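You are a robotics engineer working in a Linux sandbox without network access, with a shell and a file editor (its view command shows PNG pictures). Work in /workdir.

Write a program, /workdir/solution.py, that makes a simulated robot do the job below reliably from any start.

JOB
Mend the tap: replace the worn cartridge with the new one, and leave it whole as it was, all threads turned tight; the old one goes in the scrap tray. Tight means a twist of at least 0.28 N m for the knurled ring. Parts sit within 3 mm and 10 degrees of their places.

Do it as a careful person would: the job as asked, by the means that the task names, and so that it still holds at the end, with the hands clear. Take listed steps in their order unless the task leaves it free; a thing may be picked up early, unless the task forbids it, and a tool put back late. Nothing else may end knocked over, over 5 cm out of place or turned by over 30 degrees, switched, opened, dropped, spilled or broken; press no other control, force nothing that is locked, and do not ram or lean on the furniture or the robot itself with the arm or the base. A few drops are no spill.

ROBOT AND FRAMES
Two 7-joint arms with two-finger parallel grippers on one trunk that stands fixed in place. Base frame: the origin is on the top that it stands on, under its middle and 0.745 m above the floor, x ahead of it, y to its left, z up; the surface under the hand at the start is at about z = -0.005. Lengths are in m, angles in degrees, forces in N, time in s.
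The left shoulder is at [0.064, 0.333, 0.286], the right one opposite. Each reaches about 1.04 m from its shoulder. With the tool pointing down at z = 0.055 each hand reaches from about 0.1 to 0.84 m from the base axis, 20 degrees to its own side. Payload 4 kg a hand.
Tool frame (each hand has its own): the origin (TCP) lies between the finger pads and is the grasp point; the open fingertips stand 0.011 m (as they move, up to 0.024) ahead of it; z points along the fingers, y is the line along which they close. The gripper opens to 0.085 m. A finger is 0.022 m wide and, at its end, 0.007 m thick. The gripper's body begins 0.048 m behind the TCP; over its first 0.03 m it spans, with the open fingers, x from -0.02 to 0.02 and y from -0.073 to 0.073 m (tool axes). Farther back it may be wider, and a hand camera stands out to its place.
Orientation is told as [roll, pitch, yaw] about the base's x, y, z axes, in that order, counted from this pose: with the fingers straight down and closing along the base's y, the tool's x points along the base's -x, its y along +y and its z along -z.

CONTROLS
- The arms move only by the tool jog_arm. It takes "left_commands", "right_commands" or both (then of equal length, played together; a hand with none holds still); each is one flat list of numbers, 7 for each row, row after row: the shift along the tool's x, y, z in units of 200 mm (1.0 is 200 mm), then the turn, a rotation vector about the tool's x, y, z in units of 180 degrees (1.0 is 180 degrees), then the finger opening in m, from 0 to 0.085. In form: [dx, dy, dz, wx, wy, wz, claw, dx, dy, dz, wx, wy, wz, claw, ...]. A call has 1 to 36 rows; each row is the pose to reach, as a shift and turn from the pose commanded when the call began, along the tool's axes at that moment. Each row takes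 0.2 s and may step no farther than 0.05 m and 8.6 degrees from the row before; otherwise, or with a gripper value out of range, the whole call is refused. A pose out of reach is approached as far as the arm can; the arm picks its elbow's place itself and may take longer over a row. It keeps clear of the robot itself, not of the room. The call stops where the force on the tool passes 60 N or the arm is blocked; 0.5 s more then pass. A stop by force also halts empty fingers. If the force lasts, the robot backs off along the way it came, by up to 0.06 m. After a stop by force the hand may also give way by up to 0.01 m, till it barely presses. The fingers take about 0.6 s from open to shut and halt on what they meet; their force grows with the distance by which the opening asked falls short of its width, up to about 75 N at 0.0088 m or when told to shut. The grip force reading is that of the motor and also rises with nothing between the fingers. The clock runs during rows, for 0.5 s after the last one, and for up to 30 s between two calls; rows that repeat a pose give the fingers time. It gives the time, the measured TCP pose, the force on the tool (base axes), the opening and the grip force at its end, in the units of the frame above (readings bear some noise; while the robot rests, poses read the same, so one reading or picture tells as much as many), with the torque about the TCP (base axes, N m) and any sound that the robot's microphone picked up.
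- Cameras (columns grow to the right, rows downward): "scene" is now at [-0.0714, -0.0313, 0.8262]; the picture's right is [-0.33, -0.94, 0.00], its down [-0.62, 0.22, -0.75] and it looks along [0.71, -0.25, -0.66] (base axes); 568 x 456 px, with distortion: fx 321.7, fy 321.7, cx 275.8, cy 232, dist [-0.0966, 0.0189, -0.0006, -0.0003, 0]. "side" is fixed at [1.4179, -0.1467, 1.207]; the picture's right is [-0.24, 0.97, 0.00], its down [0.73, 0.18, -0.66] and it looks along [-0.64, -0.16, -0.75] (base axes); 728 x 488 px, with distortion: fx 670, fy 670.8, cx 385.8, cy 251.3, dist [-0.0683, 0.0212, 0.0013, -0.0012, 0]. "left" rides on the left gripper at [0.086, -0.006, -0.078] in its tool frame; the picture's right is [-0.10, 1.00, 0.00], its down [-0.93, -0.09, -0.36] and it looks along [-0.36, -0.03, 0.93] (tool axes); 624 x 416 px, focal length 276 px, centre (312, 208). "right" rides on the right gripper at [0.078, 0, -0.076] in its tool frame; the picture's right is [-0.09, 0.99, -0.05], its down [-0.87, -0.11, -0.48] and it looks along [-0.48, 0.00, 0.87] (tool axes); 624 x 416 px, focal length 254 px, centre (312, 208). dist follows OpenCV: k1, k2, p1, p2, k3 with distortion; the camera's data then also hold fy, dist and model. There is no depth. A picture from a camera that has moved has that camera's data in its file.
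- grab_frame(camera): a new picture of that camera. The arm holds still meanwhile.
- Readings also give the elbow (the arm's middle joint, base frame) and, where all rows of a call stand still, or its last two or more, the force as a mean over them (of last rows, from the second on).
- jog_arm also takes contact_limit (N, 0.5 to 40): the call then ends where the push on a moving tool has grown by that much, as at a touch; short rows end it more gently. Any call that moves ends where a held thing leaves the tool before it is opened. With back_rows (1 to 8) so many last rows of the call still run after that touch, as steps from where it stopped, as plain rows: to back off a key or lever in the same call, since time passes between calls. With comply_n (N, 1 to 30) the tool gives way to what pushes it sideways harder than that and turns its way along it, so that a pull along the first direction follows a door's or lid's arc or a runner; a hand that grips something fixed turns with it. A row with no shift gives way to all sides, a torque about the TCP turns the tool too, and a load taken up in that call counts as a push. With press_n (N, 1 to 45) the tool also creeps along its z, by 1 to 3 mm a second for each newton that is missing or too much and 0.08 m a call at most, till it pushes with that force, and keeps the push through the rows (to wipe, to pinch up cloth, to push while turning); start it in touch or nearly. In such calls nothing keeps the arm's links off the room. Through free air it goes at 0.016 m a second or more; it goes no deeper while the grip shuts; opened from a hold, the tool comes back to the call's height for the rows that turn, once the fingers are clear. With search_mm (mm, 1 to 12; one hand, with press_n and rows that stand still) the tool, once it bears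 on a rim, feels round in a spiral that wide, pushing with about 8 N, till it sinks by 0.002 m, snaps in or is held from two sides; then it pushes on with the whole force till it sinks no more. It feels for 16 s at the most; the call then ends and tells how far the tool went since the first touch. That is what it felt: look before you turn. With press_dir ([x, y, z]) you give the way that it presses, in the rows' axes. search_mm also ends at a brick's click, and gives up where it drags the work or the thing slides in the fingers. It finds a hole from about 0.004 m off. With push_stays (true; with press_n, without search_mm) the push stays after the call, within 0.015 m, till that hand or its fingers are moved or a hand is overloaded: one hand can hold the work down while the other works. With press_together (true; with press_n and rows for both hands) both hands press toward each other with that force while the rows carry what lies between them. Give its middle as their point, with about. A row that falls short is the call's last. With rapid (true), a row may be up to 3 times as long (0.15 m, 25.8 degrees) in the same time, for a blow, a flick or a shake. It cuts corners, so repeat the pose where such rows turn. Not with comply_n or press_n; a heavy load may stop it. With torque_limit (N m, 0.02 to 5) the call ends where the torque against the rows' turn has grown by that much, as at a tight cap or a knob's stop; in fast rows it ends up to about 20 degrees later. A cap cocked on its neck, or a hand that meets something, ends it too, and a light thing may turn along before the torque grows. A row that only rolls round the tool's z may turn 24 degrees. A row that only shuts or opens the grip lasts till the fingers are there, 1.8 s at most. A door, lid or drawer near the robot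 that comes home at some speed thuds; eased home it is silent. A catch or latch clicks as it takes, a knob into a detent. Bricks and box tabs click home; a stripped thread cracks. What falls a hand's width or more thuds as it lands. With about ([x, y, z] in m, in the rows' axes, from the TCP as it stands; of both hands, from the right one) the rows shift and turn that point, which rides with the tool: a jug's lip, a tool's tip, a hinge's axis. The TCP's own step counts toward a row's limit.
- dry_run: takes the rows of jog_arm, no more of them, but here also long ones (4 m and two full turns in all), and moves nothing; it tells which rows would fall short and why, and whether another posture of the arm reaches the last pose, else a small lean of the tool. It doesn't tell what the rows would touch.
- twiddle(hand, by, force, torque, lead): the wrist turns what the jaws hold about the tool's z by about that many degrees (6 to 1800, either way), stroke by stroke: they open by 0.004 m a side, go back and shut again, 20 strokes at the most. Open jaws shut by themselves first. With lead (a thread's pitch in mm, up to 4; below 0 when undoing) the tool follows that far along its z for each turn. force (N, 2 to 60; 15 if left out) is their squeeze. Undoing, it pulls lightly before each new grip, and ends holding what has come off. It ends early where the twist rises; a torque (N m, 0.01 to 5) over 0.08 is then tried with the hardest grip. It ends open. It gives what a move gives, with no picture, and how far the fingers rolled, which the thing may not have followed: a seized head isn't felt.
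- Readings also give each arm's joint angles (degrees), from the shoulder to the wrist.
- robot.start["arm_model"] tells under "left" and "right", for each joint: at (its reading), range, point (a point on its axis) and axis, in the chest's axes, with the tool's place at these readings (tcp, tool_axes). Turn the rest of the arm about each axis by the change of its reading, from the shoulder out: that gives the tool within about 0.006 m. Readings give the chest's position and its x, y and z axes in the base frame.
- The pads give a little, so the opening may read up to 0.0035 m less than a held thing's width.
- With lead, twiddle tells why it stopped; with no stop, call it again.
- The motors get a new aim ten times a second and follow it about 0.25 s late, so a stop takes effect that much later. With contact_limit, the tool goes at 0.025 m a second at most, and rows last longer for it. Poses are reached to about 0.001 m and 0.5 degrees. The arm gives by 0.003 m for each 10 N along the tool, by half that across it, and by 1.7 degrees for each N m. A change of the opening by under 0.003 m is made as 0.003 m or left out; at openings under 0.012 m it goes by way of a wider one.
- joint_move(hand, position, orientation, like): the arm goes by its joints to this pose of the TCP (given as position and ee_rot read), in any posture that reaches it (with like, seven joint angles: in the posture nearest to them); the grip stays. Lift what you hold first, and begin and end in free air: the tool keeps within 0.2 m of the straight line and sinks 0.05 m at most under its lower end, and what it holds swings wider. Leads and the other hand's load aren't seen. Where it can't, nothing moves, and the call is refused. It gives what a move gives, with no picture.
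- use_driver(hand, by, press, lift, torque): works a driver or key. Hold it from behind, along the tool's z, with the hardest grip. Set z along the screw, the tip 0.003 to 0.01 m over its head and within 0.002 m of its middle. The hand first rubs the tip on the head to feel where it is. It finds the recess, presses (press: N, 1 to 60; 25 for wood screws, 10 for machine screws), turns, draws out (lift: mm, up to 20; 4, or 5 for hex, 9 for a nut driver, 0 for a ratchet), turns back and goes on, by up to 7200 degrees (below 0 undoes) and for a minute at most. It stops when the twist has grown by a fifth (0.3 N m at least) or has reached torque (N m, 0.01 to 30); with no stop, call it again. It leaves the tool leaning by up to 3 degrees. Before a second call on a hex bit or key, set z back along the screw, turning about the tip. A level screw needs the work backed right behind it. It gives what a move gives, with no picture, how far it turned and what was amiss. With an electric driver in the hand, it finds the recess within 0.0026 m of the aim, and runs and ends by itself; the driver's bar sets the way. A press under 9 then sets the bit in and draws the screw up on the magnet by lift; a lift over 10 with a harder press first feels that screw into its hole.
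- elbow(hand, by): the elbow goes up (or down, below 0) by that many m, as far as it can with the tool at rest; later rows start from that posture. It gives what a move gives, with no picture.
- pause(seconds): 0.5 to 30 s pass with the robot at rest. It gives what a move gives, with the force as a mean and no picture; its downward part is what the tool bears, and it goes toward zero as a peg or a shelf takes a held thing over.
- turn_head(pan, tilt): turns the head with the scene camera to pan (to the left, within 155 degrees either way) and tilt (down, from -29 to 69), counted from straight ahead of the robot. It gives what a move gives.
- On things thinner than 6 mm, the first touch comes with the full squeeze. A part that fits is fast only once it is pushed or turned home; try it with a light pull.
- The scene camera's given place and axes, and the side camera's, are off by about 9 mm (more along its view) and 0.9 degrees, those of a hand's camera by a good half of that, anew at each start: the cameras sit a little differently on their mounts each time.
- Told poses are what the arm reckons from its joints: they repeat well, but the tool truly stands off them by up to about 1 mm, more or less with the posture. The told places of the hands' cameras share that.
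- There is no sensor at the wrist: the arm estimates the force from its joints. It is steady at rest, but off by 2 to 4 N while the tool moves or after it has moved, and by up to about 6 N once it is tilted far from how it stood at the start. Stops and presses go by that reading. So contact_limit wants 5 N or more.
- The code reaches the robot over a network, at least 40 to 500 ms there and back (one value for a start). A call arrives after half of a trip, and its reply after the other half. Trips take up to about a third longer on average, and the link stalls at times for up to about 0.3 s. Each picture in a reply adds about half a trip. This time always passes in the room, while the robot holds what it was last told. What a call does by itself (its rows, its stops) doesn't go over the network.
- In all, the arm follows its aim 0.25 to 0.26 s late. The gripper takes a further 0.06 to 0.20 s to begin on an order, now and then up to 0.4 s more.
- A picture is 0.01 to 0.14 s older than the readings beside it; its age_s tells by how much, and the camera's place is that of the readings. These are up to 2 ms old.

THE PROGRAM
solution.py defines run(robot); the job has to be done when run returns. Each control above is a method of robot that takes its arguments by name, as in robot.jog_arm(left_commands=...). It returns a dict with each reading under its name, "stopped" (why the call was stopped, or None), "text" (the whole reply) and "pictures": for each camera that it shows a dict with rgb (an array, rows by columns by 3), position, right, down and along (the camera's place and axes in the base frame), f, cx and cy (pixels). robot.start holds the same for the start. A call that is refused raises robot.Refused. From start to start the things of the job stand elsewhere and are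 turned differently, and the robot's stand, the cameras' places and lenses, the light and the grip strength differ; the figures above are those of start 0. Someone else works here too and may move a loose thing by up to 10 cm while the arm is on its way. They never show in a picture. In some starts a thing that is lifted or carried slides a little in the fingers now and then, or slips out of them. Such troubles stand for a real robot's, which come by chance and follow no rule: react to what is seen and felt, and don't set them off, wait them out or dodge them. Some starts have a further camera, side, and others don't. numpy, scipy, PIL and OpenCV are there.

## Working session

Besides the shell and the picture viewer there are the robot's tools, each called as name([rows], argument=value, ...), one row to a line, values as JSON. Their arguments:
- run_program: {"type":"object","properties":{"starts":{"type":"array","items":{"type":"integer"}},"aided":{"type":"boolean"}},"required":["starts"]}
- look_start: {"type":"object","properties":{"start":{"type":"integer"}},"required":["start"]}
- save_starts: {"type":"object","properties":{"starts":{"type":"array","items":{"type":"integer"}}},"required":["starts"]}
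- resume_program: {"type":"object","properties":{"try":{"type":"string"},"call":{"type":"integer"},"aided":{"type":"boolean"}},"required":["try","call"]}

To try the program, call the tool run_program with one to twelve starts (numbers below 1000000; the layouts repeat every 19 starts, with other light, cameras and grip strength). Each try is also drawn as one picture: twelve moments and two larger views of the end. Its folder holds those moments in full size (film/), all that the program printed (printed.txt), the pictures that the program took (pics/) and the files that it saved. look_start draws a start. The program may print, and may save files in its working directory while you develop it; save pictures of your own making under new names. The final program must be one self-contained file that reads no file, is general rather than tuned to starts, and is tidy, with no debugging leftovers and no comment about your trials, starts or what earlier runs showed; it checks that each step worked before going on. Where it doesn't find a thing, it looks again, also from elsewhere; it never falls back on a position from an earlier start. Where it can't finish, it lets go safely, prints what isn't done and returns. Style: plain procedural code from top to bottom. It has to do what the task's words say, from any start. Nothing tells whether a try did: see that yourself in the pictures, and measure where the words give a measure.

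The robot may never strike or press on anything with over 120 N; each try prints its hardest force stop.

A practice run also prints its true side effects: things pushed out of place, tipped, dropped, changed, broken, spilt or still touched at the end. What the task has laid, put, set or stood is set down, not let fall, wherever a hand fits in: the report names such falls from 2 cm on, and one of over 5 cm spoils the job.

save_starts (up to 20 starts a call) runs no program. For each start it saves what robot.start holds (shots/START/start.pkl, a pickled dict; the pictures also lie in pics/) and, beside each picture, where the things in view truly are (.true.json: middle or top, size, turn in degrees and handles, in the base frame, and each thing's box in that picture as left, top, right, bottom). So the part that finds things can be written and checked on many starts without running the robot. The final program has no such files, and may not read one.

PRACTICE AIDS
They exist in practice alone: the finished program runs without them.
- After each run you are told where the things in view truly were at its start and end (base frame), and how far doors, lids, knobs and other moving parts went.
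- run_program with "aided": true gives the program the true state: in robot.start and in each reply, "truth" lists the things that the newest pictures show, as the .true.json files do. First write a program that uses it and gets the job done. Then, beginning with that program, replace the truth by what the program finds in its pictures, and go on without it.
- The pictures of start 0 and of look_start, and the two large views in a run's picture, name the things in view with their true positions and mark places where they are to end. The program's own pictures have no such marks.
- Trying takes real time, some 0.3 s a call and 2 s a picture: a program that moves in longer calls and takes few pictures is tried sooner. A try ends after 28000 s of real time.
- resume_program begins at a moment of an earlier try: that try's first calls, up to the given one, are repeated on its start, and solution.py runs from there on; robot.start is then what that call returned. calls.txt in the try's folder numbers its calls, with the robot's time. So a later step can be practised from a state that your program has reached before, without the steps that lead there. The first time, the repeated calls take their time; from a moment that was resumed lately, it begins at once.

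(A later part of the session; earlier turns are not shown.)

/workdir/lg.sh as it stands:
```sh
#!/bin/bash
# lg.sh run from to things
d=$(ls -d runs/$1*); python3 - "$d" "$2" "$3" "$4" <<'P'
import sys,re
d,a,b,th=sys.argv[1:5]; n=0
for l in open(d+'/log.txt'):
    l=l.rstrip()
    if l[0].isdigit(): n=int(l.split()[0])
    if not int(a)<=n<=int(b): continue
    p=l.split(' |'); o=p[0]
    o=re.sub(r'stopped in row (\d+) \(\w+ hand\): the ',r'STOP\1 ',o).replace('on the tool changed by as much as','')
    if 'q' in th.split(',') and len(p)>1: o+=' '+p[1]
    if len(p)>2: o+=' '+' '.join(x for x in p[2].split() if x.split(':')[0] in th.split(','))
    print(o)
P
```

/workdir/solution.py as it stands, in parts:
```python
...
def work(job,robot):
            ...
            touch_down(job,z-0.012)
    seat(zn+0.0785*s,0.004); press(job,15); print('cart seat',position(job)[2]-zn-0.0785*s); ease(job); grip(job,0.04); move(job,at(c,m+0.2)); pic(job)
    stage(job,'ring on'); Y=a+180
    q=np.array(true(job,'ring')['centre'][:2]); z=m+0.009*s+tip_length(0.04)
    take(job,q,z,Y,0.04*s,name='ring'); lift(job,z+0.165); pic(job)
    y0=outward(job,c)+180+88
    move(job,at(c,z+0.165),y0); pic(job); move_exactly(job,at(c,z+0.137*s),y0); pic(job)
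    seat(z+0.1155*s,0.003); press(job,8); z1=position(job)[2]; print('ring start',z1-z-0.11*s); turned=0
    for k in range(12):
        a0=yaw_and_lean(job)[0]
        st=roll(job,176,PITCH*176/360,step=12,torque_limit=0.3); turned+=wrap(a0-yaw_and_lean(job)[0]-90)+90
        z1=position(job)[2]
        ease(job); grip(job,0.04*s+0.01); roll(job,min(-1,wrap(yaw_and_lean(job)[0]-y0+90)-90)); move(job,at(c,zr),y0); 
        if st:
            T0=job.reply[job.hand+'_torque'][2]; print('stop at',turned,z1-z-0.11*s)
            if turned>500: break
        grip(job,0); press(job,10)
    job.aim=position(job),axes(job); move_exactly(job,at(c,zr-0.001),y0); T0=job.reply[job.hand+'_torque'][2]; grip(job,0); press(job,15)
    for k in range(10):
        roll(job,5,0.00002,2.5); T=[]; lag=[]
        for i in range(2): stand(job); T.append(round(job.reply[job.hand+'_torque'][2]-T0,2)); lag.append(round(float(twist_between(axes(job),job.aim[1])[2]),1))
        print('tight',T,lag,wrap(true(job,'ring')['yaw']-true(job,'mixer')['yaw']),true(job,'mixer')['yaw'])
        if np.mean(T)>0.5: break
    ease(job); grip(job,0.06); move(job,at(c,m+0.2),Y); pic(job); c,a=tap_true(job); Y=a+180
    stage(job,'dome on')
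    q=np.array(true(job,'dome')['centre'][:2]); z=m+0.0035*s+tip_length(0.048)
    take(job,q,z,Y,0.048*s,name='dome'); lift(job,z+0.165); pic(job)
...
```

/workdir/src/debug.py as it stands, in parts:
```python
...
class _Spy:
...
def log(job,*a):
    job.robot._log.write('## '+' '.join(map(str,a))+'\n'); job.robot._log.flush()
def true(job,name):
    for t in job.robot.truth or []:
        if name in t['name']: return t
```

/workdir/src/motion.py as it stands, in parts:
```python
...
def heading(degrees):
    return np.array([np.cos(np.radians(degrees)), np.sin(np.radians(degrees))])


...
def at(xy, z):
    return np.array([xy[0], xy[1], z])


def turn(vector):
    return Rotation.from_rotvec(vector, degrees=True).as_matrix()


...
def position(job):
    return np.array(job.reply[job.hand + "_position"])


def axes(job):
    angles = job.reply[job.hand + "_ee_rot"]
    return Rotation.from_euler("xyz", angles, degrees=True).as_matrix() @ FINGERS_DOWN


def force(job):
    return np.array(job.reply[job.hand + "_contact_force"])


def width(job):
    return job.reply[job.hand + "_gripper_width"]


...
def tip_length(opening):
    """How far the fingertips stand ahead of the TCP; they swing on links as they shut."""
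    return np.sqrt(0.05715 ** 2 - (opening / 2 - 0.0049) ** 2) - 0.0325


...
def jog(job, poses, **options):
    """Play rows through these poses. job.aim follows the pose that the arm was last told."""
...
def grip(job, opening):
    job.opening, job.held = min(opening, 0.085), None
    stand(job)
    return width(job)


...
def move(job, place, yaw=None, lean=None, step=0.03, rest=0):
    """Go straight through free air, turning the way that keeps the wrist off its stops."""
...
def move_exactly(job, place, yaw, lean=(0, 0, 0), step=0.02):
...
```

run_program(starts=[1,3,4,6,8,9,10,12,13,16,18,19], aided=true)

```text
start 1: the program crashed; ended at 255 s after 154 calls; force stops 0; side effects: none; picture: runs/021_start1/film.png
truly, at the start (base frame, m): new cartridge middle [0.773, -0.265, 0.033], turned -171.0 degrees; chrome dome middle [0.601, -0.33, 0.12], turned 44.0 degrees; tap lever middle [0.623, -0.352, 0.146], turned 44.0 degrees; scrap tray top [0.715, -0.166, 0.002], turned -43.0 degrees; tap leaflet middle [0.366, -0.099, 0.13], turned 39.0 degrees
truly, at the end (base frame, m): new cartridge middle [0.773, -0.265, 0.033], turned -171.0 degrees; knurled ring middle [0.493, -0.573, 0.007], turned -109.0 degrees; chrome dome middle [0.431, -0.508, 0.008], turned 44.0 degrees; tap lever middle [0.521, -0.479, 0.012], turned 44.0 degrees; worn cartridge middle [0.717, -0.164, 0.037], turned 104.0 degrees; scrap tray top [0.715, -0.166, 0.002], turned -43.0 degrees; scrap tray middle [0.715, -0.166, 0.009], turned -43.0 degrees; mixer tap middle [0.624, -0.354, 0.054], turned 45.0 degrees; tap repair board middle [0.619, -0.368, -0.005], turned 56.0 degrees; tap leaflet middle [0.366, -0.099, 0.13], turned 39.0 degrees
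STAGE lever 24 46.8 
STAGE dome 41 69.0 pop
STAGE ring 59 94.3 pop
turned 880
STAGE worn 115 201.1 
TROUBLE the arm fell short of a pose 151 
Traceback (most recent call last):
  File "solution.py", line 311, in run
    try: work(job,robot)
         ~~~~^^^^^^^^^^^
  File "solution.py", line 366, in work
    pw=put(job,q,zw-0.0785*s+0.004,yq); move(job,at(pw,m+0.2)); ask(job,'elbow',hand=job.hand,by=0.3); job.aim=position(job),axes(job)
                                        ~~~~^^^^^^^^^^^^^^^^^^
  File "solution.py", line 184, in move
    raise Trouble("the arm fell short of a pose")
<run_path>.Trouble: the arm fell short of a pose

During handling of the above exception, another exception occurred:

Traceback (most recent call last):
  File "solution.py", line 313, in run
    print('TROUBLE',e,_D['n'],job.heard); grip(job,0.085); pic(job); move(job,at(position(job),0.22)); pic(job); move(job,at(position(job),0.33)); pic(job); robot.grab_frame(camera='scene')
                                                                     ~~~~^^^^^^^^^^^^^^^^^^^^^^^^^^^^
  File "solution.py", line 184, in move
    raise Trouble("the arm fell short of a pose")
<run_path>.Trouble: the arm fell short of a pose

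start 3: the program ran to its end; ended at 401 s after 292 calls; force stops 0; side effects: none; picture: runs/021_start3/film.png
truly, at the start (base frame, m): new cartridge middle [0.658, -0.179, 0.038], turned 135.0 degrees; chrome dome middle [0.405, -0.3, 0.125], turned 41.0 degrees; tap lever middle [0.425, -0.324, 0.151], turned 41.0 degrees; scrap tray top [0.556, -0.153, 0.007], turned 35.0 degrees; tap leaflet middle [0.303, -0.08, 0.128], turned 34.0 degrees; mixer tap middle [0.427, -0.326, 0.059], turned 41.0 degrees
truly, at the end (base frame, m): new cartridge middle [0.405, -0.301, 0.115], turned 41.0 degrees; knurled ring middle [0.404, -0.3, 0.118], turned 106.0 degrees; chrome dome middle [0.223, -0.465, 0.013], turned 40.0 degrees; tap lever middle [0.317, -0.444, 0.017], turned 40.0 degrees; worn cartridge middle [0.557, -0.153, 0.042], turned 110.0 degrees; scrap tray top [0.556, -0.153, 0.007], turned 35.0 degrees; mixer tap middle [0.427, -0.326, 0.059], turned 41.0 degrees; tap repair board middle [0.416, -0.349, 0.0], turned 37.0 degrees
STAGE lever 23 36.8 
STAGE dome 40 55.2 pop
STAGE ring 60 79.4 pop
turned 1056
STAGE worn 120 174.2 
STAGE new 156 217.3 
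cart seat -0.0002726241818581665
STAGE ring on 193 262.5 
ring start 0.004211855285561131
stop at 984.0478750555033 -0.0008881447144388627
tight [0.13, 0.11] [0.6, 0.5] 68.0 41.0
tight [0.03, 0.0] [0.1, 0.1] 68.0 41.0
tight [0.34, 0.33] [0.9, 0.8] 67.0 41.0
tight [0.66, 0.73] [1.3, 1.2] 65.0 41.0
STAGE dome on 278 387.7 
TROUBLE the arm fell short of a pose 285

start 4: the program crashed; ended at 203 s after 132 calls; force stops 0; side effects: mixer cartridge worn was dropped, not set down; picture: runs/021_start4/film.png
truly, at the start (base frame, m): new cartridge middle [0.748, -0.273, 0.037], turned 46.0 degrees; chrome dome middle [0.561, -0.305, 0.122], turned 45.0 degrees; tap lever middle [0.583, -0.327, 0.148], turned 45.0 degrees; scrap tray top [0.748, -0.139, 0.007], turned 62.0 degrees; tap leaflet middle [0.348, -0.044, 0.138], turned 61.0 degrees
truly, at the end (base frame, m): new cartridge middle [0.748, -0.273, 0.037], turned 46.0 degrees; chrome dome middle [0.395, -0.486, 0.012], turned 45.0 degrees; tap lever middle [0.483, -0.455, 0.016], turned 45.0 degrees; worn cartridge middle [0.783, -0.113, 0.028], turned -81.0 degrees; scrap tray top [0.749, -0.139, 0.007], turned 62.0 degrees; scrap tray middle [0.749, -0.139, 0.014], turned 62.0 degrees; mixer tap middle [0.584, -0.329, 0.057], turned 45.0 degrees; tap repair board middle [0.565, -0.347, -0.001], turned 48.0 degrees; tap leaflet middle [0.348, -0.044, 0.138], turned 61.0 degrees
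STAGE lever 24 43.4 
STAGE dome 39 60.2 pop
STAGE ring 57 82.5 pop
turned 704
STAGE worn 105 164.5 
TROUBLE the arm fell short of a pose 129 
Traceback (most recent call last):
  File "solution.py", line 311, in run
    try: work(job,robot)
         ~~~~^^^^^^^^^^^
  File "solution.py", line 364, in work
    t=true(job,'tray'); q=np.array(t['top'][:2]); move(job,at(q,job.aim[0][2]),outward(job,q)+180); pic(job)
                                                  ~~~~^^^^^^^^^^^^^^^^^^^^^^^^^^^^^^^^^^^^^^^^^^^^
  File "solution.py", line 184, in move
    raise Trouble("the arm fell short of a pose")
<run_path>.Trouble: the arm fell short of a pose

During handling of the above exception, another exception occurred:

Traceback (most recent call last):
  File "solution.py", line 313, in run
    print('TROUBLE',e,_D['n'],job.heard); grip(job,0.085); pic(job); move(job,at(position(job),0.22)); pic(job); move(job,at(position(job),0.33)); pic(job); robot.grab_frame(camera='scene')
                                                                     ~~~~^^^^^^^^^^^^^^^^^^^^^^^^^^^^
  File "solution.py", line 184, in move
    raise Trouble("the arm fell short of a pose")
<run_path>.Trouble: the arm fell short of a pose

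start 6: the program ran to its end; ended at 524 s after 332 calls; force stops 0; side effects: none; picture: runs/021_start6/film.png
truly, at the start (base frame, m): new cartridge middle [0.664, -0.264, 0.041], turned 91.0 degrees; chrome dome middle [0.414, -0.356, 0.132], turned 45.0 degrees; tap lever middle [0.438, -0.379, 0.16], turned 45.0 degrees; scrap tray top [0.589, -0.134, 0.008], turned 139.0 degrees; tap leaflet middle [0.258, -0.067, 0.125], turned 62.0 degrees; mixer tap middle [0.439, -0.381, 0.063], turned 45.0 degrees; tap repair board middle [0.453, -0.366, 0.0], turned 44.0 degrees
truly, at the end (base frame, m): new cartridge middle [0.415, -0.357, 0.122], turned 45.0 degrees; chrome dome middle [0.414, -0.356, 0.132], turned 46.0 degrees; tap lever middle [0.438, -0.38, 0.16], turned 45.0 degrees; worn cartridge middle [0.592, -0.134, 0.045], turned 110.0 degrees; scrap tray top [0.589, -0.134, 0.008], turned 139.0 degrees; mixer tap middle [0.44, -0.381, 0.063], turned 45.0 degrees; tap repair board middle [0.453, -0.366, 0.0], turned 44.0 degrees; tap leaflet middle [0.258, -0.067, 0.125], turned 62.0 degrees; scrap tray middle [0.589, -0.134, 0.015], turned 139.0 degrees
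STAGE lever 23 42.8 
STAGE dome 40 64.7 pop
STAGE ring 59 90.6 pop
turned 1056
STAGE worn 122 199.6 
STAGE new 162 256.6 
cart seat 0.00030305149381754104
STAGE ring on 193 301.7 
ring start 0.004879422853128687
stop at 1032.8904848169243 -0.002420577146871314
tight [0.15, 0.19] [0.5, 0.4] 151.0 46.0
tight [0.11, -0.05] [0.8, 0.6] 148.0 45.0
tight [0.44, 0.36] [1.2, 1.0] 145.0 45.0
tight [0.59, 0.47] [1.7, 1.4] 142.0 45.0
STAGE dome on 277 442.3 
dome touch 0.0013451760596170925
dome seat 4.517605961709692e-05
STAGE lever on 305 485.2 snap
lever touch 0.0013563807079058077
lever seat 0.00045638070790579577
STAGE end 332 524.0 snap

start 8: the program ran to its end; ended at 495 s after 350 calls; force stops 0; side effects: none; picture: runs/021_start8/film.png
truly, at the start (base frame, m): new cartridge middle [0.68, 0.117, 0.042], turned 131.0 degrees; chrome dome middle [0.446, -0.078, 0.13], turned 80.0 degrees; tap lever middle [0.478, -0.083, 0.156], turned 80.0 degrees; scrap tray top [0.538, 0.115, 0.01], turned -120.0 degrees; scrap tray middle [0.538, 0.115, 0.017], turned -120.0 degrees; tap leaflet middle [0.193, 0.039, 0.131], turned 83.0 degrees; mixer tap middle [0.48, -0.084, 0.063], turned 80.0 degrees; tap repair board middle [0.508, -0.079, 0.003], turned 79.0 degrees
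truly, at the end (base frame, m): new cartridge middle [0.447, -0.078, 0.12], turned 80.0 degrees; chrome dome middle [0.446, -0.078, 0.13], turned 80.0 degrees; tap lever middle [0.477, -0.083, 0.156], turned 80.0 degrees; worn cartridge middle [0.538, 0.116, 0.046], turned 134.0 degrees; scrap tray top [0.538, 0.115, 0.01], turned -120.0 degrees; mixer tap middle [0.48, -0.083, 0.063], turned 80.0 degrees; tap repair board middle [0.508, -0.079, 0.003], turned 79.0 degrees; tap leaflet middle [0.193, 0.039, 0.131], turned 83.0 degrees; scrap tray middle [0.538, 0.115, 0.017], turned -120.0 degrees
STAGE lever 24 40.4 
STAGE dome 39 56.8 pop
STAGE ring 57 78.2 pop
turned 880
STAGE worn 113 168.2 
STAGE new 151 215.1 
cart seat -0.00010025180948577961
STAGE ring on 204 286.3 
ring start 0.004582425856131694
stop at 1031.740856492232 -0.0016175741438683167
tight [0.04, -0.13] [0.5, 0.4] 5.0 80.0
tight [0.2, 0.02] [0.8, 0.7] 1.0 80.0
tight [0.44, 0.37] [1.3, 1.1] -2.0 80.0
tight [0.66, 0.54] [1.8, 1.6] -5.0 80.0
STAGE dome on 293 419.4 
dome touch 0.00172715804159905
dome seat 0.00042715804159905446
STAGE lever on 323 460.6 snap
lever touch -0.00011569136416630932
lever seat -0.00011569136416630932
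STAGE end 350 495.2 snap

start 9: the program crashed; ended at 307 s after 206 calls; force stops 0; side effects: none; picture: runs/021_start9/film.png
truly, at the start (base frame, m): new cartridge middle [0.621, -0.219, 0.035], turned 168.0 degrees; chrome dome middle [0.423, -0.25, 0.124], turned 41.0 degrees; tap lever middle [0.444, -0.274, 0.15], turned 41.0 degrees; scrap tray top [0.539, -0.024, 0.003], turned -149.0 degrees; tap leaflet middle [0.205, -0.072, 0.124], turned 62.0 degrees; mixer tap middle [0.445, -0.276, 0.056], turned 41.0 degrees; tap repair board middle [0.459, -0.292, -0.004], turned 52.0 degrees
truly, at the end (base frame, m): new cartridge middle [0.423, -0.251, 0.114], turned 42.0 degrees; knurled ring middle [0.304, -0.486, 0.008], turned 45.0 degrees; chrome dome middle [0.238, -0.416, 0.009], turned 44.0 degrees; tap lever middle [0.337, -0.394, 0.013], turned 40.0 degrees; worn cartridge middle [0.54, -0.023, 0.039], turned 123.0 degrees; scrap tray top [0.54, -0.023, 0.003], turned -149.0 degrees; mixer tap middle [0.445, -0.276, 0.056], turned 41.0 degrees; tap repair board middle [0.459, -0.292, -0.004], turned 52.0 degrees; tap leaflet middle [0.205, -0.072, 0.124], turned 62.0 degrees; scrap tray middle [0.54, -0.023, 0.01], turned -149.0 degrees
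STAGE lever 24 42.0 
STAGE dome 40 61.5 pop
STAGE ring 59 84.6 pop
turned 1232
STAGE worn 126 192.2 
STAGE new 165 242.3 
search at 0.03245830674907277
irst touch: [-0.001, -0.0001, -0.0176]
chest position: [-0.0001, 0.0002, 0.2857]
chest axes: [[1.0, 0.0, 0.0], [0.0, 1.0, 0.0], [0.0, 0.0, 1.0]]
head pan, tilt: [-11.8, 50.7]
stopped in row 5 (right hand): it sank and bears again, or is held from two sides; the commanded pose is now the measured one
cart seat 0.0005583067490727706
STAGE ring on 206 306.4 
Traceback (most recent call last):
  File "solution.py", line 311, in run
    try: work(job,robot)
         ~~~~^^^^^^^^^^^
  File "solution.py", line 397, in work
    q=np.array(true(job,'ring')['centre'][:2]); z=m+0.009*s+tip_length(0.04)
               ~~~~~~~~~~~~~~~~^^^^^^^^^^
TypeError: 'NoneType' object is not subscriptable

start 10: the program ran to its end; ended at 262 s after 164 calls; force stops 0; side effects: mixer was pushed out of place; picture: runs/021_start10/film.png
truly, at the start (base frame, m): new cartridge middle [0.713, 0.048, 0.035], turned -65.0 degrees; chrome dome middle [0.497, -0.096, 0.121], turned 70.0 degrees; tap lever middle [0.526, -0.106, 0.147], turned 70.0 degrees; scrap tray top [0.597, 0.095, 0.004], turned -83.0 degrees; tap leaflet middle [0.231, -0.022, 0.117], turned 79.0 degrees; scrap tray middle [0.597, 0.095, 0.011], turned -83.0 degrees; mixer tap middle [0.529, -0.107, 0.056], turned 70.0 degrees; tap repair board middle [0.553, -0.134, -0.003], turned 76.0 degrees
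truly, at the end (base frame, m): new cartridge middle [0.752, 0.08, 0.035], turned -110.0 degrees; knurled ring middle [0.508, -0.362, 0.009], turned 83.0 degrees; chrome dome middle [0.423, -0.331, 0.01], turned 71.0 degrees; tap lever middle [0.489, -0.264, 0.014], turned 70.0 degrees; worn cartridge middle [0.573, 0.088, 0.122], turned 126.0 degrees; scrap tray top [0.623, 0.221, 0.004], turned -57.0 degrees; mixer tap middle [0.608, 0.114, 0.071], turned 126.0 degrees; scrap tray middle [0.623, 0.221, 0.011], turned -57.0 degrees; tap repair board middle [0.553, -0.134, -0.003], turned 76.0 degrees
STAGE lever 24 44.2 
STAGE dome 41 65.4 pop
STAGE ring 61 92.4 pop
turned 1232
STAGE worn 129 211.9 
TROUBLE the arm was stopped: stopped in row 8 (right hand): the arm was blocked; the commanded pose is now the measured one 157

start 12: the program ran to its end; ended at 386 s after 211 calls; force stops 0; side effects: none; picture: runs/021_start12/film.png
truly, at the start (base frame, m): new cartridge middle [0.62, 0.225, 0.043], turned 19.0 degrees; chrome dome middle [0.542, 0.034, 0.134], turned 94.0 degrees; tap lever middle [0.575, 0.037, 0.162], turned 94.0 degrees; scrap tray top [0.484, 0.226, 0.01], turned -172.0 degrees; tap leaflet middle [0.246, 0.025, 0.136], turned 97.0 degrees; scrap tray middle [0.484, 0.226, 0.017], turned -172.0 degrees; mixer tap middle [0.577, 0.037, 0.065], turned 94.0 degrees; tap repair board middle [0.587, 0.038, 0.003], turned 94.0 degrees
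truly, at the end (base frame, m): new cartridge middle [0.543, 0.034, 0.124], turned 94.0 degrees; knurled ring middle [0.668, -0.211, 0.016], turned -42.0 degrees; chrome dome middle [0.573, -0.212, 0.017], turned 93.0 degrees; tap lever middle [0.606, -0.121, 0.021], turned 95.0 degrees; worn cartridge middle [0.485, 0.225, 0.047], turned 76.0 degrees; scrap tray top [0.484, 0.226, 0.01], turned -172.0 degrees; mixer tap middle [0.577, 0.037, 0.065], turned 94.0 degrees; tap repair board middle [0.587, 0.038, 0.003], turned 94.0 degrees
STAGE lever 23 50.7 
STAGE dome 38 72.3 pop
STAGE ring 57 102.3 pop
turned 880
STAGE worn 118 219.1 
STAGE new 157 282.4 
search at 0.005816865307631369
turn about the tool's z of: [240.0, -180.0]
the left tool went since the first touch: [0.001, -0.0002, -0.0002]
chest position: [-0.0, -0.0001, 0.2858]
chest axes: [[1.0, 0.0, 0.0002], [0.0, 1.0, 0.0], [-0.0002, 0.0, 1.0]]
head pan, tilt: [29.7, 48.2]
hardest press of base, trunk or arm so far: 42 N
cart seat 0.005516865307631361
STAGE ring on 197 364.9 
TROUBLE the arm fell short of a pose 204

start 13: the program ran to its end; ended at 594 s after 342 calls; force stops 0; side effects: none; picture: runs/021_start13/film.png
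truly, at the start (base frame, m): new cartridge middle [0.574, -0.083, 0.039], turned -48.0 degrees; chrome dome middle [0.45, -0.254, 0.122], turned 57.0 degrees; tap lever middle [0.475, -0.27, 0.147], turned 57.0 degrees; scrap tray top [0.71, -0.075, 0.01], turned -13.0 degrees; mixer tap middle [0.477, -0.271, 0.059], turned 57.0 degrees; tap repair board middle [0.498, -0.278, 0.003], turned 53.0 degrees; tap leaflet middle [0.252, -0.028, 0.124], turned 66.0 degrees
truly, at the end (base frame, m): new cartridge middle [0.451, -0.254, 0.112], turned 61.0 degrees; chrome dome middle [0.45, -0.253, 0.122], turned 57.0 degrees; tap lever middle [0.475, -0.27, 0.147], turned 57.0 degrees; worn cartridge middle [0.711, -0.074, 0.043], turned 112.0 degrees; scrap tray top [0.711, -0.075, 0.01], turned -13.0 degrees; mixer tap middle [0.477, -0.271, 0.059], turned 57.0 degrees; tap repair board middle [0.498, -0.278, 0.003], turned 53.0 degrees; tap leaflet middle [0.252, -0.028, 0.124], turned 66.0 degrees; scrap tray middle [0.711, -0.075, 0.017], turned -13.0 degrees
STAGE lever 23 45.8 
STAGE dome 38 65.9 pop
STAGE ring 58 95.4 pop
turned 1056
STAGE worn 121 210.2 
STAGE new 157 264.9 
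search at 0.024324072514838535
0.3491, 0.672]
right joints allow a turn about the tool's z of: [290.0, -190.0]
the right tool went since the first touch: [-0.0009, -0.0018, 0.0001]
chest position: [-0.0001, -0.0001, 0.2857]
chest axes: [[1.0, 0.0, 0.0001], [0.0, 1.0, -0.0001], [-0.0001, 0.0001, 1.0]]
head pan, tilt: [-22.2, 47.3]
cart seat 0.0012240725148385534
STAGE ring on 196 344.7 
ring start 0.003914858288564124
stop at 978.3083270697693 -0.0014851417114358917
tight [0.09, 0.03] [0.1, 0.1] 154.0 57.0
tight [0.32, 0.23] [0.9, 0.8] 153.0 57.0
tight [0.61, 0.47] [1.2, 1.0] 150.0 57.0
STAGE dome on 279 493.2 
dome touch 0.0018325634470044844
dome seat 0.0005325634470044888
STAGE lever on 311 544.5 snap
search at 0.010805930257455326
-0.0006, 0.0004, -0.0107]
chest position: [-0.0001, -0.0001, 0.2857]
chest axes: [[1.0, 0.0, 0.0], [0.0, 1.0, 0.0], [0.0, 0.0, 1.0]]
head pan, tilt: [-22.2, 47.3]
heard: snap
stopped in row 5 (right hand): it sank and bears again, or is held from two sides; the commanded pose is now the measured one
lever touch 5.930257455349919e-06
lever seat 5.930257455349919e-06
STAGE end 342 594.2 snap

start 16: the program ran to its end; ended at 612 s after 347 calls; force stops 0; side effects: none; picture: runs/021_start16/film.png
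truly, at the start (base frame, m): new cartridge middle [0.343, 0.23, 0.038], turned 81.0 degrees; chrome dome middle [0.436, 0.253, 0.129], turned 117.0 degrees; tap lever middle [0.466, 0.268, 0.157], turned 117.0 degrees; scrap tray top [0.336, 0.45, 0.005], turned 19.0 degrees; tap leaflet middle [0.212, 0.058, 0.131], turned 115.0 degrees; mixer tap middle [0.468, 0.269, 0.06], turned 117.0 degrees; scrap tray middle [0.336, 0.45, 0.012], turned 19.0 degrees; tap repair board middle [0.477, 0.255, -0.002], turned 126.0 degrees
truly, at the end (base frame, m): new cartridge middle [0.441, 0.254, 0.119], turned 98.0 degrees; chrome dome middle [0.439, 0.254, 0.129], turned 117.0 degrees; tap lever middle [0.472, 0.26, 0.157], turned 99.0 degrees; worn cartridge middle [0.34, 0.445, 0.042], turned 113.0 degrees; scrap tray top [0.338, 0.443, 0.005], turned 19.0 degrees; mixer tap middle [0.475, 0.259, 0.06], turned 98.0 degrees; tap repair board middle [0.48, 0.248, -0.002], turned 126.0 degrees; tap leaflet middle [0.212, 0.058, 0.131], turned 115.0 degrees; scrap tray middle [0.338, 0.443, 0.012], turned 19.0 degrees
STAGE lever 24 51.3 
STAGE dome 41 75.8 pop
STAGE ring 59 103.6 pop
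turned 1056
STAGE worn 123 228.9 
STAGE new 161 289.6 
cart seat 3.0514938175046913e-06
STAGE ring on 196 346.8 
ring start 0.004479422853128676
stop at 981.4007954400377 -0.00042057714687133985
tight [0.35, 0.45] [0.1, 0.2] 113.0 117.0
tight [-0.19, 0.15] [0.2, 0.2] 109.0 115.0
tight [-0.34, -0.1] [0.3, 0.3] 106.0 113.0
tight [0.1, -0.23] [0.5, 0.5] 103.0 111.0
tight [0.39, 0.17] [0.8, 0.8] 102.0 108.0
tight [0.83, -0.09] [1.1, 0.5] 101.0 103.0
tight [0.87, 1.1] [1.6, 1.3] 100.0 100.0
STAGE dome on 288 512.3 
search at 0.011945176059617063
06, -0.0003, -0.0008]
chest position: [-0.0001, 0.0001, 0.2858]
chest axes: [[1.0, 0.0, 0.0001], [0.0, 1.0, 0.0], [-0.0001, 0.0, 1.0]]
head pan, tilt: [34.7, 57.5]
heard: snap
stopped in row 5 (left hand): it sank and bears again, or is held from two sides; the commanded pose is now the measured one
dome touch 0.00014517605961705815
dome seat 0.00014517605961705815
STAGE lever on 320 567.1 snap
lever touch 0.0011563807079057742
lever seat -4.361929209423243e-05
STAGE end 347 611.5 snap

start 18: the program crashed; ended at 290 s after 198 calls; force stops 0; side effects: none; picture: runs/021_start18/film.png
truly, at the start (base frame, m): new cartridge middle [0.375, 0.466, 0.038], turned -108.0 degrees; chrome dome middle [0.412, 0.294, 0.121], turned 148.0 degrees; tap lever middle [0.428, 0.319, 0.147], turned 148.0 degrees; scrap tray top [0.246, 0.51, 0.008], turned 30.0 degrees; tap leaflet middle [0.312, 0.065, 0.139], turned 139.0 degrees; mixer tap middle [0.429, 0.321, 0.058], turned 148.0 degrees; scrap tray middle [0.246, 0.51, 0.016], turned 30.0 degrees; tap repair board middle [0.454, 0.332, 0.001], turned 137.0 degrees
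truly, at the end (base frame, m): new cartridge middle [0.411, 0.295, 0.112], turned 147.0 degrees; knurled ring middle [0.673, 0.249, 0.012], turned 100.0 degrees; chrome dome middle [0.626, 0.174, 0.013], turned 148.0 degrees; tap lever middle [0.574, 0.252, 0.017], turned 148.0 degrees; scrap tray top [0.246, 0.51, 0.008], turned 30.0 degrees; mixer tap middle [0.428, 0.322, 0.058], turned 147.0 degrees; tap repair board middle [0.454, 0.332, 0.001], turned 137.0 degrees; tap leaflet middle [0.312, 0.065, 0.139], turned 139.0 degrees; scrap tray middle [0.246, 0.51, 0.016], turned 30.0 degrees; folded pajama top middle [-0.068, -0.614, 0.028], turned -42.0 degrees
STAGE lever 24 43.7 
STAGE dome 41 63.5 pop
STAGE ring 61 88.4 pop
turned 1056
STAGE worn 122 190.5 
STAGE new 158 235.4 
search at 0.02949644488721087
e the first touch: [-0.0004, 0.0, -0.0256]
chest position: [-0.0, -0.0001, 0.2857]
chest axes: [[1.0, 0.0, 0.0], [0.0, 1.0, 0.0], [0.0, 0.0, 1.0]]
head pan, tilt: [28.4, 48.3]
stopped in row 5 (left hand): it sank and bears again, or is held from two sides; the commanded pose is now the measured one
cart seat -0.00020355511278909166
STAGE ring on 198 289.7 
Traceback (most recent call last):
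  File "solution.py", line 311, in run
    try: work(job,robot)
         ~~~~^^^^^^^^^^^
  File "solution.py", line 397, in work
    q=np.array(true(job,'ring')['centre'][:2]); z=m+0.009*s+tip_length(0.04)
               ~~~~~~~~~~~~~~~~^^^^^^^^^^
TypeError: 'NoneType' object is not subscriptable

start 19: the program crashed; ended at 286 s after 202 calls; force stops 0; side effects: none; picture: runs/021_start19/film.png
truly, at the start (base frame, m): new cartridge middle [0.829, -0.392, 0.038], turned -100.0 degrees; chrome dome middle [0.607, -0.399, 0.127], turned 46.0 degrees; tap lever middle [0.63, -0.421, 0.154], turned 46.0 degrees; scrap tray top [0.767, -0.267, 0.006], turned 38.0 degrees; tap leaflet middle [0.436, -0.155, 0.131], turned 56.0 degrees
truly, at the end (base frame, m): new cartridge middle [0.607, -0.399, 0.117], turned 46.0 degrees; knurled ring middle [0.509, -0.643, 0.011], turned -124.0 degrees; chrome dome middle [0.445, -0.582, 0.013], turned 46.0 degrees; tap lever middle [0.485, -0.515, 0.017], turned 47.0 degrees; worn cartridge middle [0.771, -0.267, 0.042], turned 95.0 degrees; scrap tray top [0.767, -0.267, 0.006], turned 38.0 degrees; mixer tap middle [0.632, -0.422, 0.06], turned 46.0 degrees; tap repair board middle [0.635, -0.439, -0.001], turned 51.0 degrees; scrap tray middle [0.767, -0.267, 0.013], turned 38.0 degrees; tap leaflet middle [0.436, -0.155, 0.131], turned 56.0 degrees
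STAGE lever 23 38.5 
STAGE dome 40 57.3 pop
STAGE ring 60 80.7 pop
turned 880
STAGE worn 118 175.7 
STAGE new 154 220.5 
cart seat 0.0023583067490727666
STAGE ring on 202 286.0 
Traceback (most recent call last):
  File "solution.py", line 311, in run
    try: work(job,robot)
         ~~~~^^^^^^^^^^^
  File "solution.py", line 397, in work
    q=np.array(true(job,'ring')['centre'][:2]); z=m+0.009*s+tip_length(0.04)
               ~~~~~~~~~~~~~~~~^^^^^^^^^^
TypeError: 'NoneType' object is not subscriptable
```

```bash
cd /workdir; grep -c "hardest press" runs/0{19,21}*/log.txt | grep -v ":0"; grep -n -m1 -B2 "hardest press" runs/021_start12/log.txt | cut -c1-260; for r in runs/018* runs/019* runs/021*; do echo $r $(grep -A25 "STAGE worn" $r/log.txt | grep -E "^[0-9]+ shift(<work)? " | sed 's/.*t [0-9.]* \[[^ ]* [^ ]* \([^]]*\)\].* F \[[^ ]* [^ ]* \([^]]*\)\].*/\2/' | tr '\n' ' '); done; ./lg.sh 021_start10 146 157 mixe,worn | cut -c1-200 | sed 's/ T \[[^]]*\]//'
python3 - <<'E'
import glob,re,numpy as np
# jumps of things that are not near the hand
for d in sorted(glob.glob('runs/019*')+glob.glob('runs/021*')):
    last={}
    for l in open(d+'/log.txt'):
        p=l.rstrip().split(' |')
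        if len(p)<3: continue
        pos=np.array(re.search(r't [\d.]+ \[([^]]*)\]',l).group(1).split(),float)
        for x in p[2].split():
            n,v=x.split(':'); c=np.array(v.split('/')[0].split(','),float)
            if n in last and np.linalg.norm(c-last[n][0])>4 and np.linalg.norm((c-pos)[:2])>40: print(d[5:],p[0].split()[:4],n,last[n][1],'->',v,'hand',pos)
            last[n]=(c,v)
E
```

```text
runs/021_start12/log.txt:82
107-104 move<put<work t 199.1 [659.4 -203.1 208.3] [17.9 16.6 -173.4] F [0.5 -1.5 -0.2] T [0.13 0.1 0.15] w 42.2   |q 55 64 60 34 -58 72 -29 |new:620,225,43/19/0 knur:666,-209,189/-41/24 chro:573,-212,17/93/0 leve:606,-121,21/95/0 worn:543,34,124/94/0 mixe:577
108-105 pic left pic<put<work
109:106 move<put<work t 201.9 [659.3 -204.0 49.4] [14.3 13.2 -174.4] F [0.6 -1.5 0.0] T [0.18 0.17 0.13] w 42.2  {'the left upper arm leant on something up to 38 N': '' 'hardest press of base trunk or arm so far': '38 N'} |q 55 76 58 36 -63 65 -27 |new:620,225
runs/018_start5 -7.2 -14.2 -14.8 -15.2 -14.7
runs/019_start0 -11.1 -11.4 -10.0 -11.6
runs/019_start11 -3.8 -4.4 -4.2 -3.6 -4.4
runs/019_start16
runs/019_start7 -3.2 -3.0 -2.6 -2.9 -3.0
runs/021_start1 -9.5 -15.9 -14.1 -16.2 -13.9
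runs/021_start10 -6.0 -13.8 -21.3 -25.4 -25.6
runs/021_start12 -3.4 -1.6 -1.4 -1.6 -2.2
runs/021_start13 -4.4 -4.7 -4.5 -5.1 -5.2
runs/021_start16 -1.4 -2.4 -1.2 -2.4 -3.2
runs/021_start18 -10.1 -14.7 -14.7 -16.0 -16.5
runs/021_start19 -5.7 -6.7 -6.5 -5.2 -3.5
runs/021_start3 -4.9 -5.4 -5.1 -4.6 -5.6
runs/021_start4 -6.1 -6.3 -6.5 -5.8 -7.0
runs/021_start6 -3.8 -5.5 -5.6 -6.3 -5.1
runs/021_start8 -7.7 -8.2 -7.7 -6.9 -7.9
runs/021_start9 -7.6 -9.5 -9.1 -8.5 -8.6
146 move<move_exactly<work t 239.8 [495.2 -95.5 139.4] [-0.2 -0.2 161.1] F [3.0 1.7 0.8] w 35.6   worn:497,-97,111/71/0 mixe:528,-107,56/71/0
147 grip<work t 241.1 [494.5 -94.9 139.3] [0.0 0.3 161.2] F [-0.6 3.5 2.2] w 22.8   worn:497,-97,111/71/0 mixe:528,-107,56/71/0
148 pic right pic<work
149 shift<work t 242.5 [494.6 -95.0 139.4] [0.0 0.1 161.2] F [0.9 4.9 -6.0] w 22.8   worn:497,-97,111/71/0 mixe:528,-107,56/71/0
150 shift<work t 243.6 [494.6 -95.1 139.4] [-0.1 0.0 161.2] F [2.7 6.3 -13.8] w 22.8   worn:497,-97,111/71/0 mixe:528,-108,56/71/0
151 shift<work t 244.7 [494.1 -95.7 139.5] [0.0 -0.1 161.4] F [4.2 4.8 -21.3] w 22.8   worn:497,-97,111/71/0 mixe:527,-108,56/71/0
152 shift<work t 245.8 [493.6 -98.2 142.5] [0.2 -0.3 161.3] F [4.1 1.6 -25.4] w 22.8   worn:496,-100,114/71/0 mixe:526,-109,57/72/1
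153 shift<work t 247.1 [493.7 -96.5 154.1] [0.3 -0.6 161.0] F [3.0 -1.2 -25.6] w 22.8   worn:495,-98,125/70/5 mixe:519,-106,64/72/8
154 shift<lift<work t 250.5 [495.4 -95.6 177.9] [0.3 -0.6 161.1] F [2.6 -0.3 -30.3] w 22.8   worn:496,-97,149/71/11 mixe:514,-103,85/72/14
155 move<lift<work t 251.6 [495.6 -96.0 199.2] [0.2 -0.2 161.1] F [2.1 1.3 -32.4] w 22.8   worn:496,-97,170/71/11 mixe:514,-103,107/72/14
156 pic right pic<work
157 move<work t 254.8 [591.2 93.0 161.8] [-0.8 -0.5 -141.5] F [3.0 1.3 -12.9] w 22.8 STOP8 arm was blocked; the comm(M) {'stops so far': 1} worn:593,94,132/127/1 mixe:618,116,74/12
021_start10 ['157', 'move<work', 't', '254.8'] new 713,48,35/-65/0 -> 752,80,35/-110/0 hand [591.2  93.  161.8]
021_start10 ['157', 'move<work', 't', '254.8'] scra 597,95,11/-83/0 -> 622,220,11/-57/0 hand [591.2  93.  161.8]
021_start16 ['289', 'move<take<work', 't', '515.5'] worn 338,452,42/113/0 -> 340,445,42/113/0 hand [559.4  32.3 240.9]
021_start19 ['183', 'move<move_exactly<take', 't', '260.6'] leve 534,-550,17/46/0 -> 485,-515,17/47/0 hand [ 616.2 -617.4   83.4]
021_start4 ['130', 'grip', 't', '201.6'] worn 742,-148,172/101/8 -> 783,-113,28/-81/82 hand [ 736.8 -149.7  199.5]
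```

```bash
cd /workdir && cat > e2.py <<'E'
def pic(job): job.robot.grab_frame(camera=job.hand)
def run(robot):
    robot=_Spy(robot); _D['n']=_D['n0']=146
    job=SimpleNamespace(robot=robot,hand='right',opening=0.0356,heard='',held=None,arm_model=pickle.load(open('/workdir/shots/10/start.pkl','rb'))['arm_model'] if 'arm_model' not in robot.start else robot.start['arm_model'],reply=robot.start)
    job.aim=position(job),axes(job); pic(job)
    def show(s):
        w,t=true(job,'worn'),true(job,'mixer'); print(s,np.round(position(job)*1000,1),'F',force(job),'T',job.reply['right_torque'],'w',width(job),w['centre'],w['tilt'],t['centre'],t['tilt'],job.heard); job.heard=''
    Y=161; rim=0.1115
    for k in range(5):
        c=np.array(true(job,'mixer')['centre'][:2])-0.0352*0.968*heading(Y-180)
        grip(job,0.044)
        d=0.023 if true(job,'worn')['centre'][2]<0.1165 else 0.034
        q=c+0.005*heading(Y-180); z=rim+tip_length(d)+0.0005
        move_exactly(job,at(q,z),Y); grip(job,0); show('gripped')
        p,f=job.aim; pivot=at(q+0.011*heading(Y-180),rim); ax=at(heading(Y-90),0)
        for a0 in (0,12):
            jog(job,[(pivot+turn(ax*a)@(p-pivot),turn(ax*a)@f) for a in np.arange(a0+2,a0+13,2.0)]); show(a0+12)
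        if k==0: pic(job)
        grip(job,0.044); show('open')
E
cat src/motion.py src/debug.py e2.py > solution.py; python3 -c "import solution"
```

```text
(no output)
```

resume_program(try="runs/021_start10", call=146, aided=true)

```text
start 10: the program ran to its end; ended at 303 s after 41 calls; force stops 0; side effects: the hand isn't clear of mixer cartridge worn; picture: runs/022_start10/film.png
truly, at the start (base frame, m): new cartridge middle [0.713, 0.048, 0.035], turned -65.0 degrees; chrome dome middle [0.497, -0.096, 0.121], turned 70.0 degrees; tap lever middle [0.526, -0.106, 0.147], turned 70.0 degrees; scrap tray top [0.597, 0.095, 0.004], turned -83.0 degrees; tap leaflet middle [0.231, -0.022, 0.117], turned 79.0 degrees; scrap tray middle [0.597, 0.095, 0.011], turned -83.0 degrees; mixer tap middle [0.529, -0.107, 0.056], turned 70.0 degrees; tap repair board middle [0.553, -0.134, -0.003], turned 76.0 degrees
truly, at the end (base frame, m): new cartridge middle [0.713, 0.048, 0.035], turned -65.0 degrees; knurled ring middle [0.508, -0.362, 0.009], turned 83.0 degrees; chrome dome middle [0.423, -0.331, 0.01], turned 71.0 degrees; tap lever middle [0.489, -0.264, 0.014], turned 70.0 degrees; worn cartridge middle [0.498, -0.097, 0.118], turned 71.0 degrees; scrap tray top [0.597, 0.095, 0.004], turned -83.0 degrees; mixer tap middle [0.528, -0.108, 0.056], turned 71.0 degrees; tap repair board middle [0.553, -0.134, -0.003], turned 76.0 degrees; scrap tray middle [0.597, 0.095, 0.011], turned -83.0 degrees; tap leaflet middle [0.231, -0.022, 0.117], turned 79.0 degrees
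 -0.6] T [-0.1, 0.29, 0.26] w 0.0228 [0.497, -0.097, 0.111] 0 [0.528, -0.107, 0.056] 0 
12 [505.6 -99.5 136.5] F [ 4.   2.4 -3.6] T [-0.14, -0.1, -0.07] w 0.0228 [0.498, -0.097, 0.113] 3 [0.528, -0.107, 0.056] 0 
24 [ 510.  -100.9  137.1] F [ 1.6  3.3 -3.3] T [-0.37, -0.07, -0.2] w 0.0228 [0.498, -0.097, 0.114] 3 [0.528, -0.108, 0.056] 0 
open [ 510.  -101.   137.2] F [ 3.3  1.  -0.3] T [-0.33, 0.54, -0.1] w 0.0444 [0.498, -0.097, 0.114] 3 [0.528, -0.108, 0.056] 0 
gripped [500.8 -97.3 136.4] F [3.1 4.5 1.1] T [-0.07, 0.18, 0.11] w 0.0228 [0.498, -0.097, 0.114] 3 [0.528, -0.108, 0.056] 0 
12 [504.7 -98.8 136.6] F [ 1.1  5.7 -3.9] T [-0.88, -0.21, 0.22] w 0.0228 [0.498, -0.097, 0.114] 3 [0.528, -0.108, 0.056] 0 
24 [ 509.5 -100.4  137.2] F [-0.1  3.8 -2.5] T [-0.34, 0.09, -0.03] w 0.0228 [0.498, -0.097, 0.115] 3 [0.528, -0.108, 0.056] 0 
open [ 509.5 -100.5  137.2] F [ 0.6  0.  -1. ] T [-0.06, 0.43, 0.05] w 0.0444 [0.498, -0.097, 0.115] 3 [0.528, -0.108, 0.056] 0 
gripped [501.5 -97.5 136.7] F [4.3 2.1 1.5] T [-0.12, 0.43, 0.09] w 0.0228 [0.498, -0.097, 0.115] 3 [0.528, -0.108, 0.056] 0 
12 [505.4 -98.8 136.6] F [-0.5  5.1 -0.4] T [-0.46, -0.34, 0.06] w 0.0228 [0.498, -0.097, 0.115] 3 [0.528, -0.108, 0.056] 0 
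24 [ 510.1 -100.6  137.3] F [-0.2  6.   0.1] T [-0.73, -0.46, 0.17] w 0.0228 [0.498, -0.097, 0.116] 3 [0.528, -0.108, 0.056] 0 
open [ 510.1 -100.7  137.3] F [0.7 1.8 0.1] T [-0.41, 0.19, 0.36] w 0.0444 [0.498, -0.097, 0.116] 3 [0.528, -0.108, 0.056] 0 
gripped [500.9 -97.7 135.7] F [ 2.3  2.  -0.1] T [-0.21, 0.19, -0.25] w 0.0228 [0.498, -0.097, 0.116] 3 [0.528, -0.108, 0.056] 0 
12 [505.  -98.9 136.4] F [ 0.8  3.8 -1.8] T [-0.64, -0.19, 0.07] w 0.0228 [0.498, -0.097, 0.116] 3 [0.528, -0.108, 0.056] 0 
24 [ 510.  -100.7  137.1] F [-0.9  8.  -2.2] T [-1.01, -0.46, 0.14] w 0.0228 [0.498, -0.097, 0.117] 3 [0.528, -0.108, 0.056] 0 
open [ 510.1 -100.8  137.1] F [0.5 1.1 0.2] T [-0.6, 0.12, 0.13] w 0.0444 [0.498, -0.097, 0.117] 3 [0.528, -0.108, 0.056] 0 
gripped [501.1 -97.6 136.9] F [2.3 1.1 3.7] T [-0.18, 0.42, -0.1] w 0.0228 [0.498, -0.097, 0.117] 3 [0.528, -0.108, 0.056] 0 
12 [504.9 -99.  136.4] F [ 0.5  3.1 -1.1] T [-0.17, -0.55, -0.02] w 0.0228 [0.498, -0.097, 0.117] 3 [0.528, -0.108, 0.056] 0 
24 [ 510.  -100.8  137.3] F [ 1.3  3.1 -2.8] T [-0.43, 0.01, 0.04] w 0.0228 [0.498, -0.097, 0.118] 3 [0.528, -0.108, 0.056] 0 
open [ 510.  -100.9  137.3] F [ 2.8 -0.1 -0.4] T [-0.14, 0.54, -0.05] w 0.0444 [0.498, -0.097, 0.118] 3 [0.528, -0.108, 0.056] 0
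```

```bash
cd /workdir && python3 - <<'E'
s=open('e2.py').read()
i=s.index("    for k in range(5):")
s=s[:i]+'''    d=0.023
    for k in range(12):
        c=np.array(true(job,'mixer')['centre'][:2])-0.0352*0.968*heading(Y-180); sg=1-2*(k%2)
        grip(job,0.044)
        if true(job,'worn')['centre'][2]>0.1185: d=0.034
        q=c+sg*0.006*heading(Y-180); z=rim+tip_length(d)-0.001
        move(job,at(q,z+0.002),Y,(0,0,0)); move(job,at(q,z),Y,(0,0,0)); grip(job,0)
        p,f=job.aim; pivot=at(q+sg*0.011*heading(Y-180),rim); ax=sg*at(heading(Y-90),0)
        jog(job,[(pivot+turn(ax*a)@(p-pivot),turn(ax*a)@f) for a in np.arange(3,19,3.0)]); show(k)
    grip(job,0.044); move(job,at(c,0.17),Y); pic(job)
'''
open('e2.py','w').write(s)
E
cat src/motion.py src/debug.py e2.py > solution.py; python3 -c "import solution"
```

```text
(no output)
```

resume_program(try="runs/021_start10", call=146, aided=true)

```text
start 10: the program ran to its end; ended at 330 s after 64 calls; force stops 0; side effects: the hand isn't clear of mixer cartridge worn; picture: runs/023_start10/film.png
truly, at the start (base frame, m): new cartridge middle [0.713, 0.048, 0.035], turned -65.0 degrees; chrome dome middle [0.497, -0.096, 0.121], turned 70.0 degrees; tap lever middle [0.526, -0.106, 0.147], turned 70.0 degrees; scrap tray top [0.597, 0.095, 0.004], turned -83.0 degrees; tap leaflet middle [0.231, -0.022, 0.117], turned 79.0 degrees; scrap tray middle [0.597, 0.095, 0.011], turned -83.0 degrees; mixer tap middle [0.529, -0.107, 0.056], turned 70.0 degrees; tap repair board middle [0.553, -0.134, -0.003], turned 76.0 degrees
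truly, at the end (base frame, m): new cartridge middle [0.713, 0.048, 0.035], turned -65.0 degrees; knurled ring middle [0.508, -0.362, 0.009], turned 83.0 degrees; chrome dome middle [0.423, -0.331, 0.01], turned 71.0 degrees; tap lever middle [0.489, -0.264, 0.014], turned 70.0 degrees; worn cartridge middle [0.494, -0.097, 0.119], turned 70.0 degrees; scrap tray top [0.597, 0.095, 0.004], turned -83.0 degrees; mixer tap middle [0.525, -0.107, 0.056], turned 71.0 degrees; tap repair board middle [0.553, -0.134, -0.003], turned 76.0 degrees; scrap tray middle [0.597, 0.095, 0.011], turned -83.0 degrees; tap leaflet middle [0.231, -0.022, 0.117], turned 79.0 degrees
0 [ 508.8 -100.1  136.9] F [ 0.4  0.4 -0.8] T [-0.32, -0.5, -0.02] w 0.0228 [0.498, -0.097, 0.114] 3 [0.528, -0.107, 0.056] 0 
1 [482.9 -91.  136.7] F [ 2.  -2.3  1.8] T [0.75, 0.97, 0.09] w 0.0228 [0.496, -0.097, 0.118] 3 [0.528, -0.107, 0.056] 0 
2 [ 510.2 -100.1  136.6] F [ 4.4  0.5 -3.4] T [-0.47, -0.64, 0.01] w 0.0228 [0.498, -0.097, 0.118] 3 [0.528, -0.107, 0.056] 0 
3 [482.9 -90.8 137. ] F [ 3.4  3.9 -0.8] T [0.12, 1.21, -0.34] w 0.0228 [0.496, -0.096, 0.118] 3 [0.528, -0.107, 0.056] 0 
4 [ 509.7 -100.5  136.7] F [ 5.4  2.5 -2.2] T [-0.69, -0.57, 0.35] w 0.0228 [0.498, -0.097, 0.119] 3 [0.528, -0.107, 0.056] 0 
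5 [482.7 -90.  136.9] F [2.  0.4 2.9] T [0.43, 0.94, -0.22] w 0.0228 [0.496, -0.096, 0.118] 3 [0.527, -0.107, 0.056] 0 
6 [507.7 -99.4 137. ] F [2.9 4.9 1.4] T [-0.6, -0.57, -0.02] w 0.0228 [0.497, -0.097, 0.119] 3 [0.527, -0.107, 0.056] 0 
7 [482.  -89.9 136.9] F [1.4 4.3 5.1] T [0.02, 0.66, -0.23] w 0.0228 [0.494, -0.095, 0.118] 3 [0.526, -0.106, 0.056] 0 
8 [507.9 -99.1 137. ] F [ 4.7  2.2 -1.7] T [-0.66, -0.56, -0.02] w 0.0228 [0.497, -0.096, 0.118] 3 [0.526, -0.106, 0.056] 0 
9 [480.6 -90.4 137.1] F [3.4 1.5 2.6] T [0.06, 1.16, -0.15] w 0.0228 [0.494, -0.096, 0.119] 3 [0.526, -0.107, 0.056] 0 
10 [ 507.5 -100.4  136.9] F [ 4.9  2.4 -0.8] T [-0.61, -0.37, -0.15] w 0.0228 [0.496, -0.097, 0.119] 3 [0.525, -0.107, 0.056] 0 
11 [479.9 -91.1 136.9] F [2.8 1.5 1.8] T [0.31, 0.97, -0.18] w 0.0228 [0.494, -0.097, 0.119] 3 [0.525, -0.107, 0.056] 0
```

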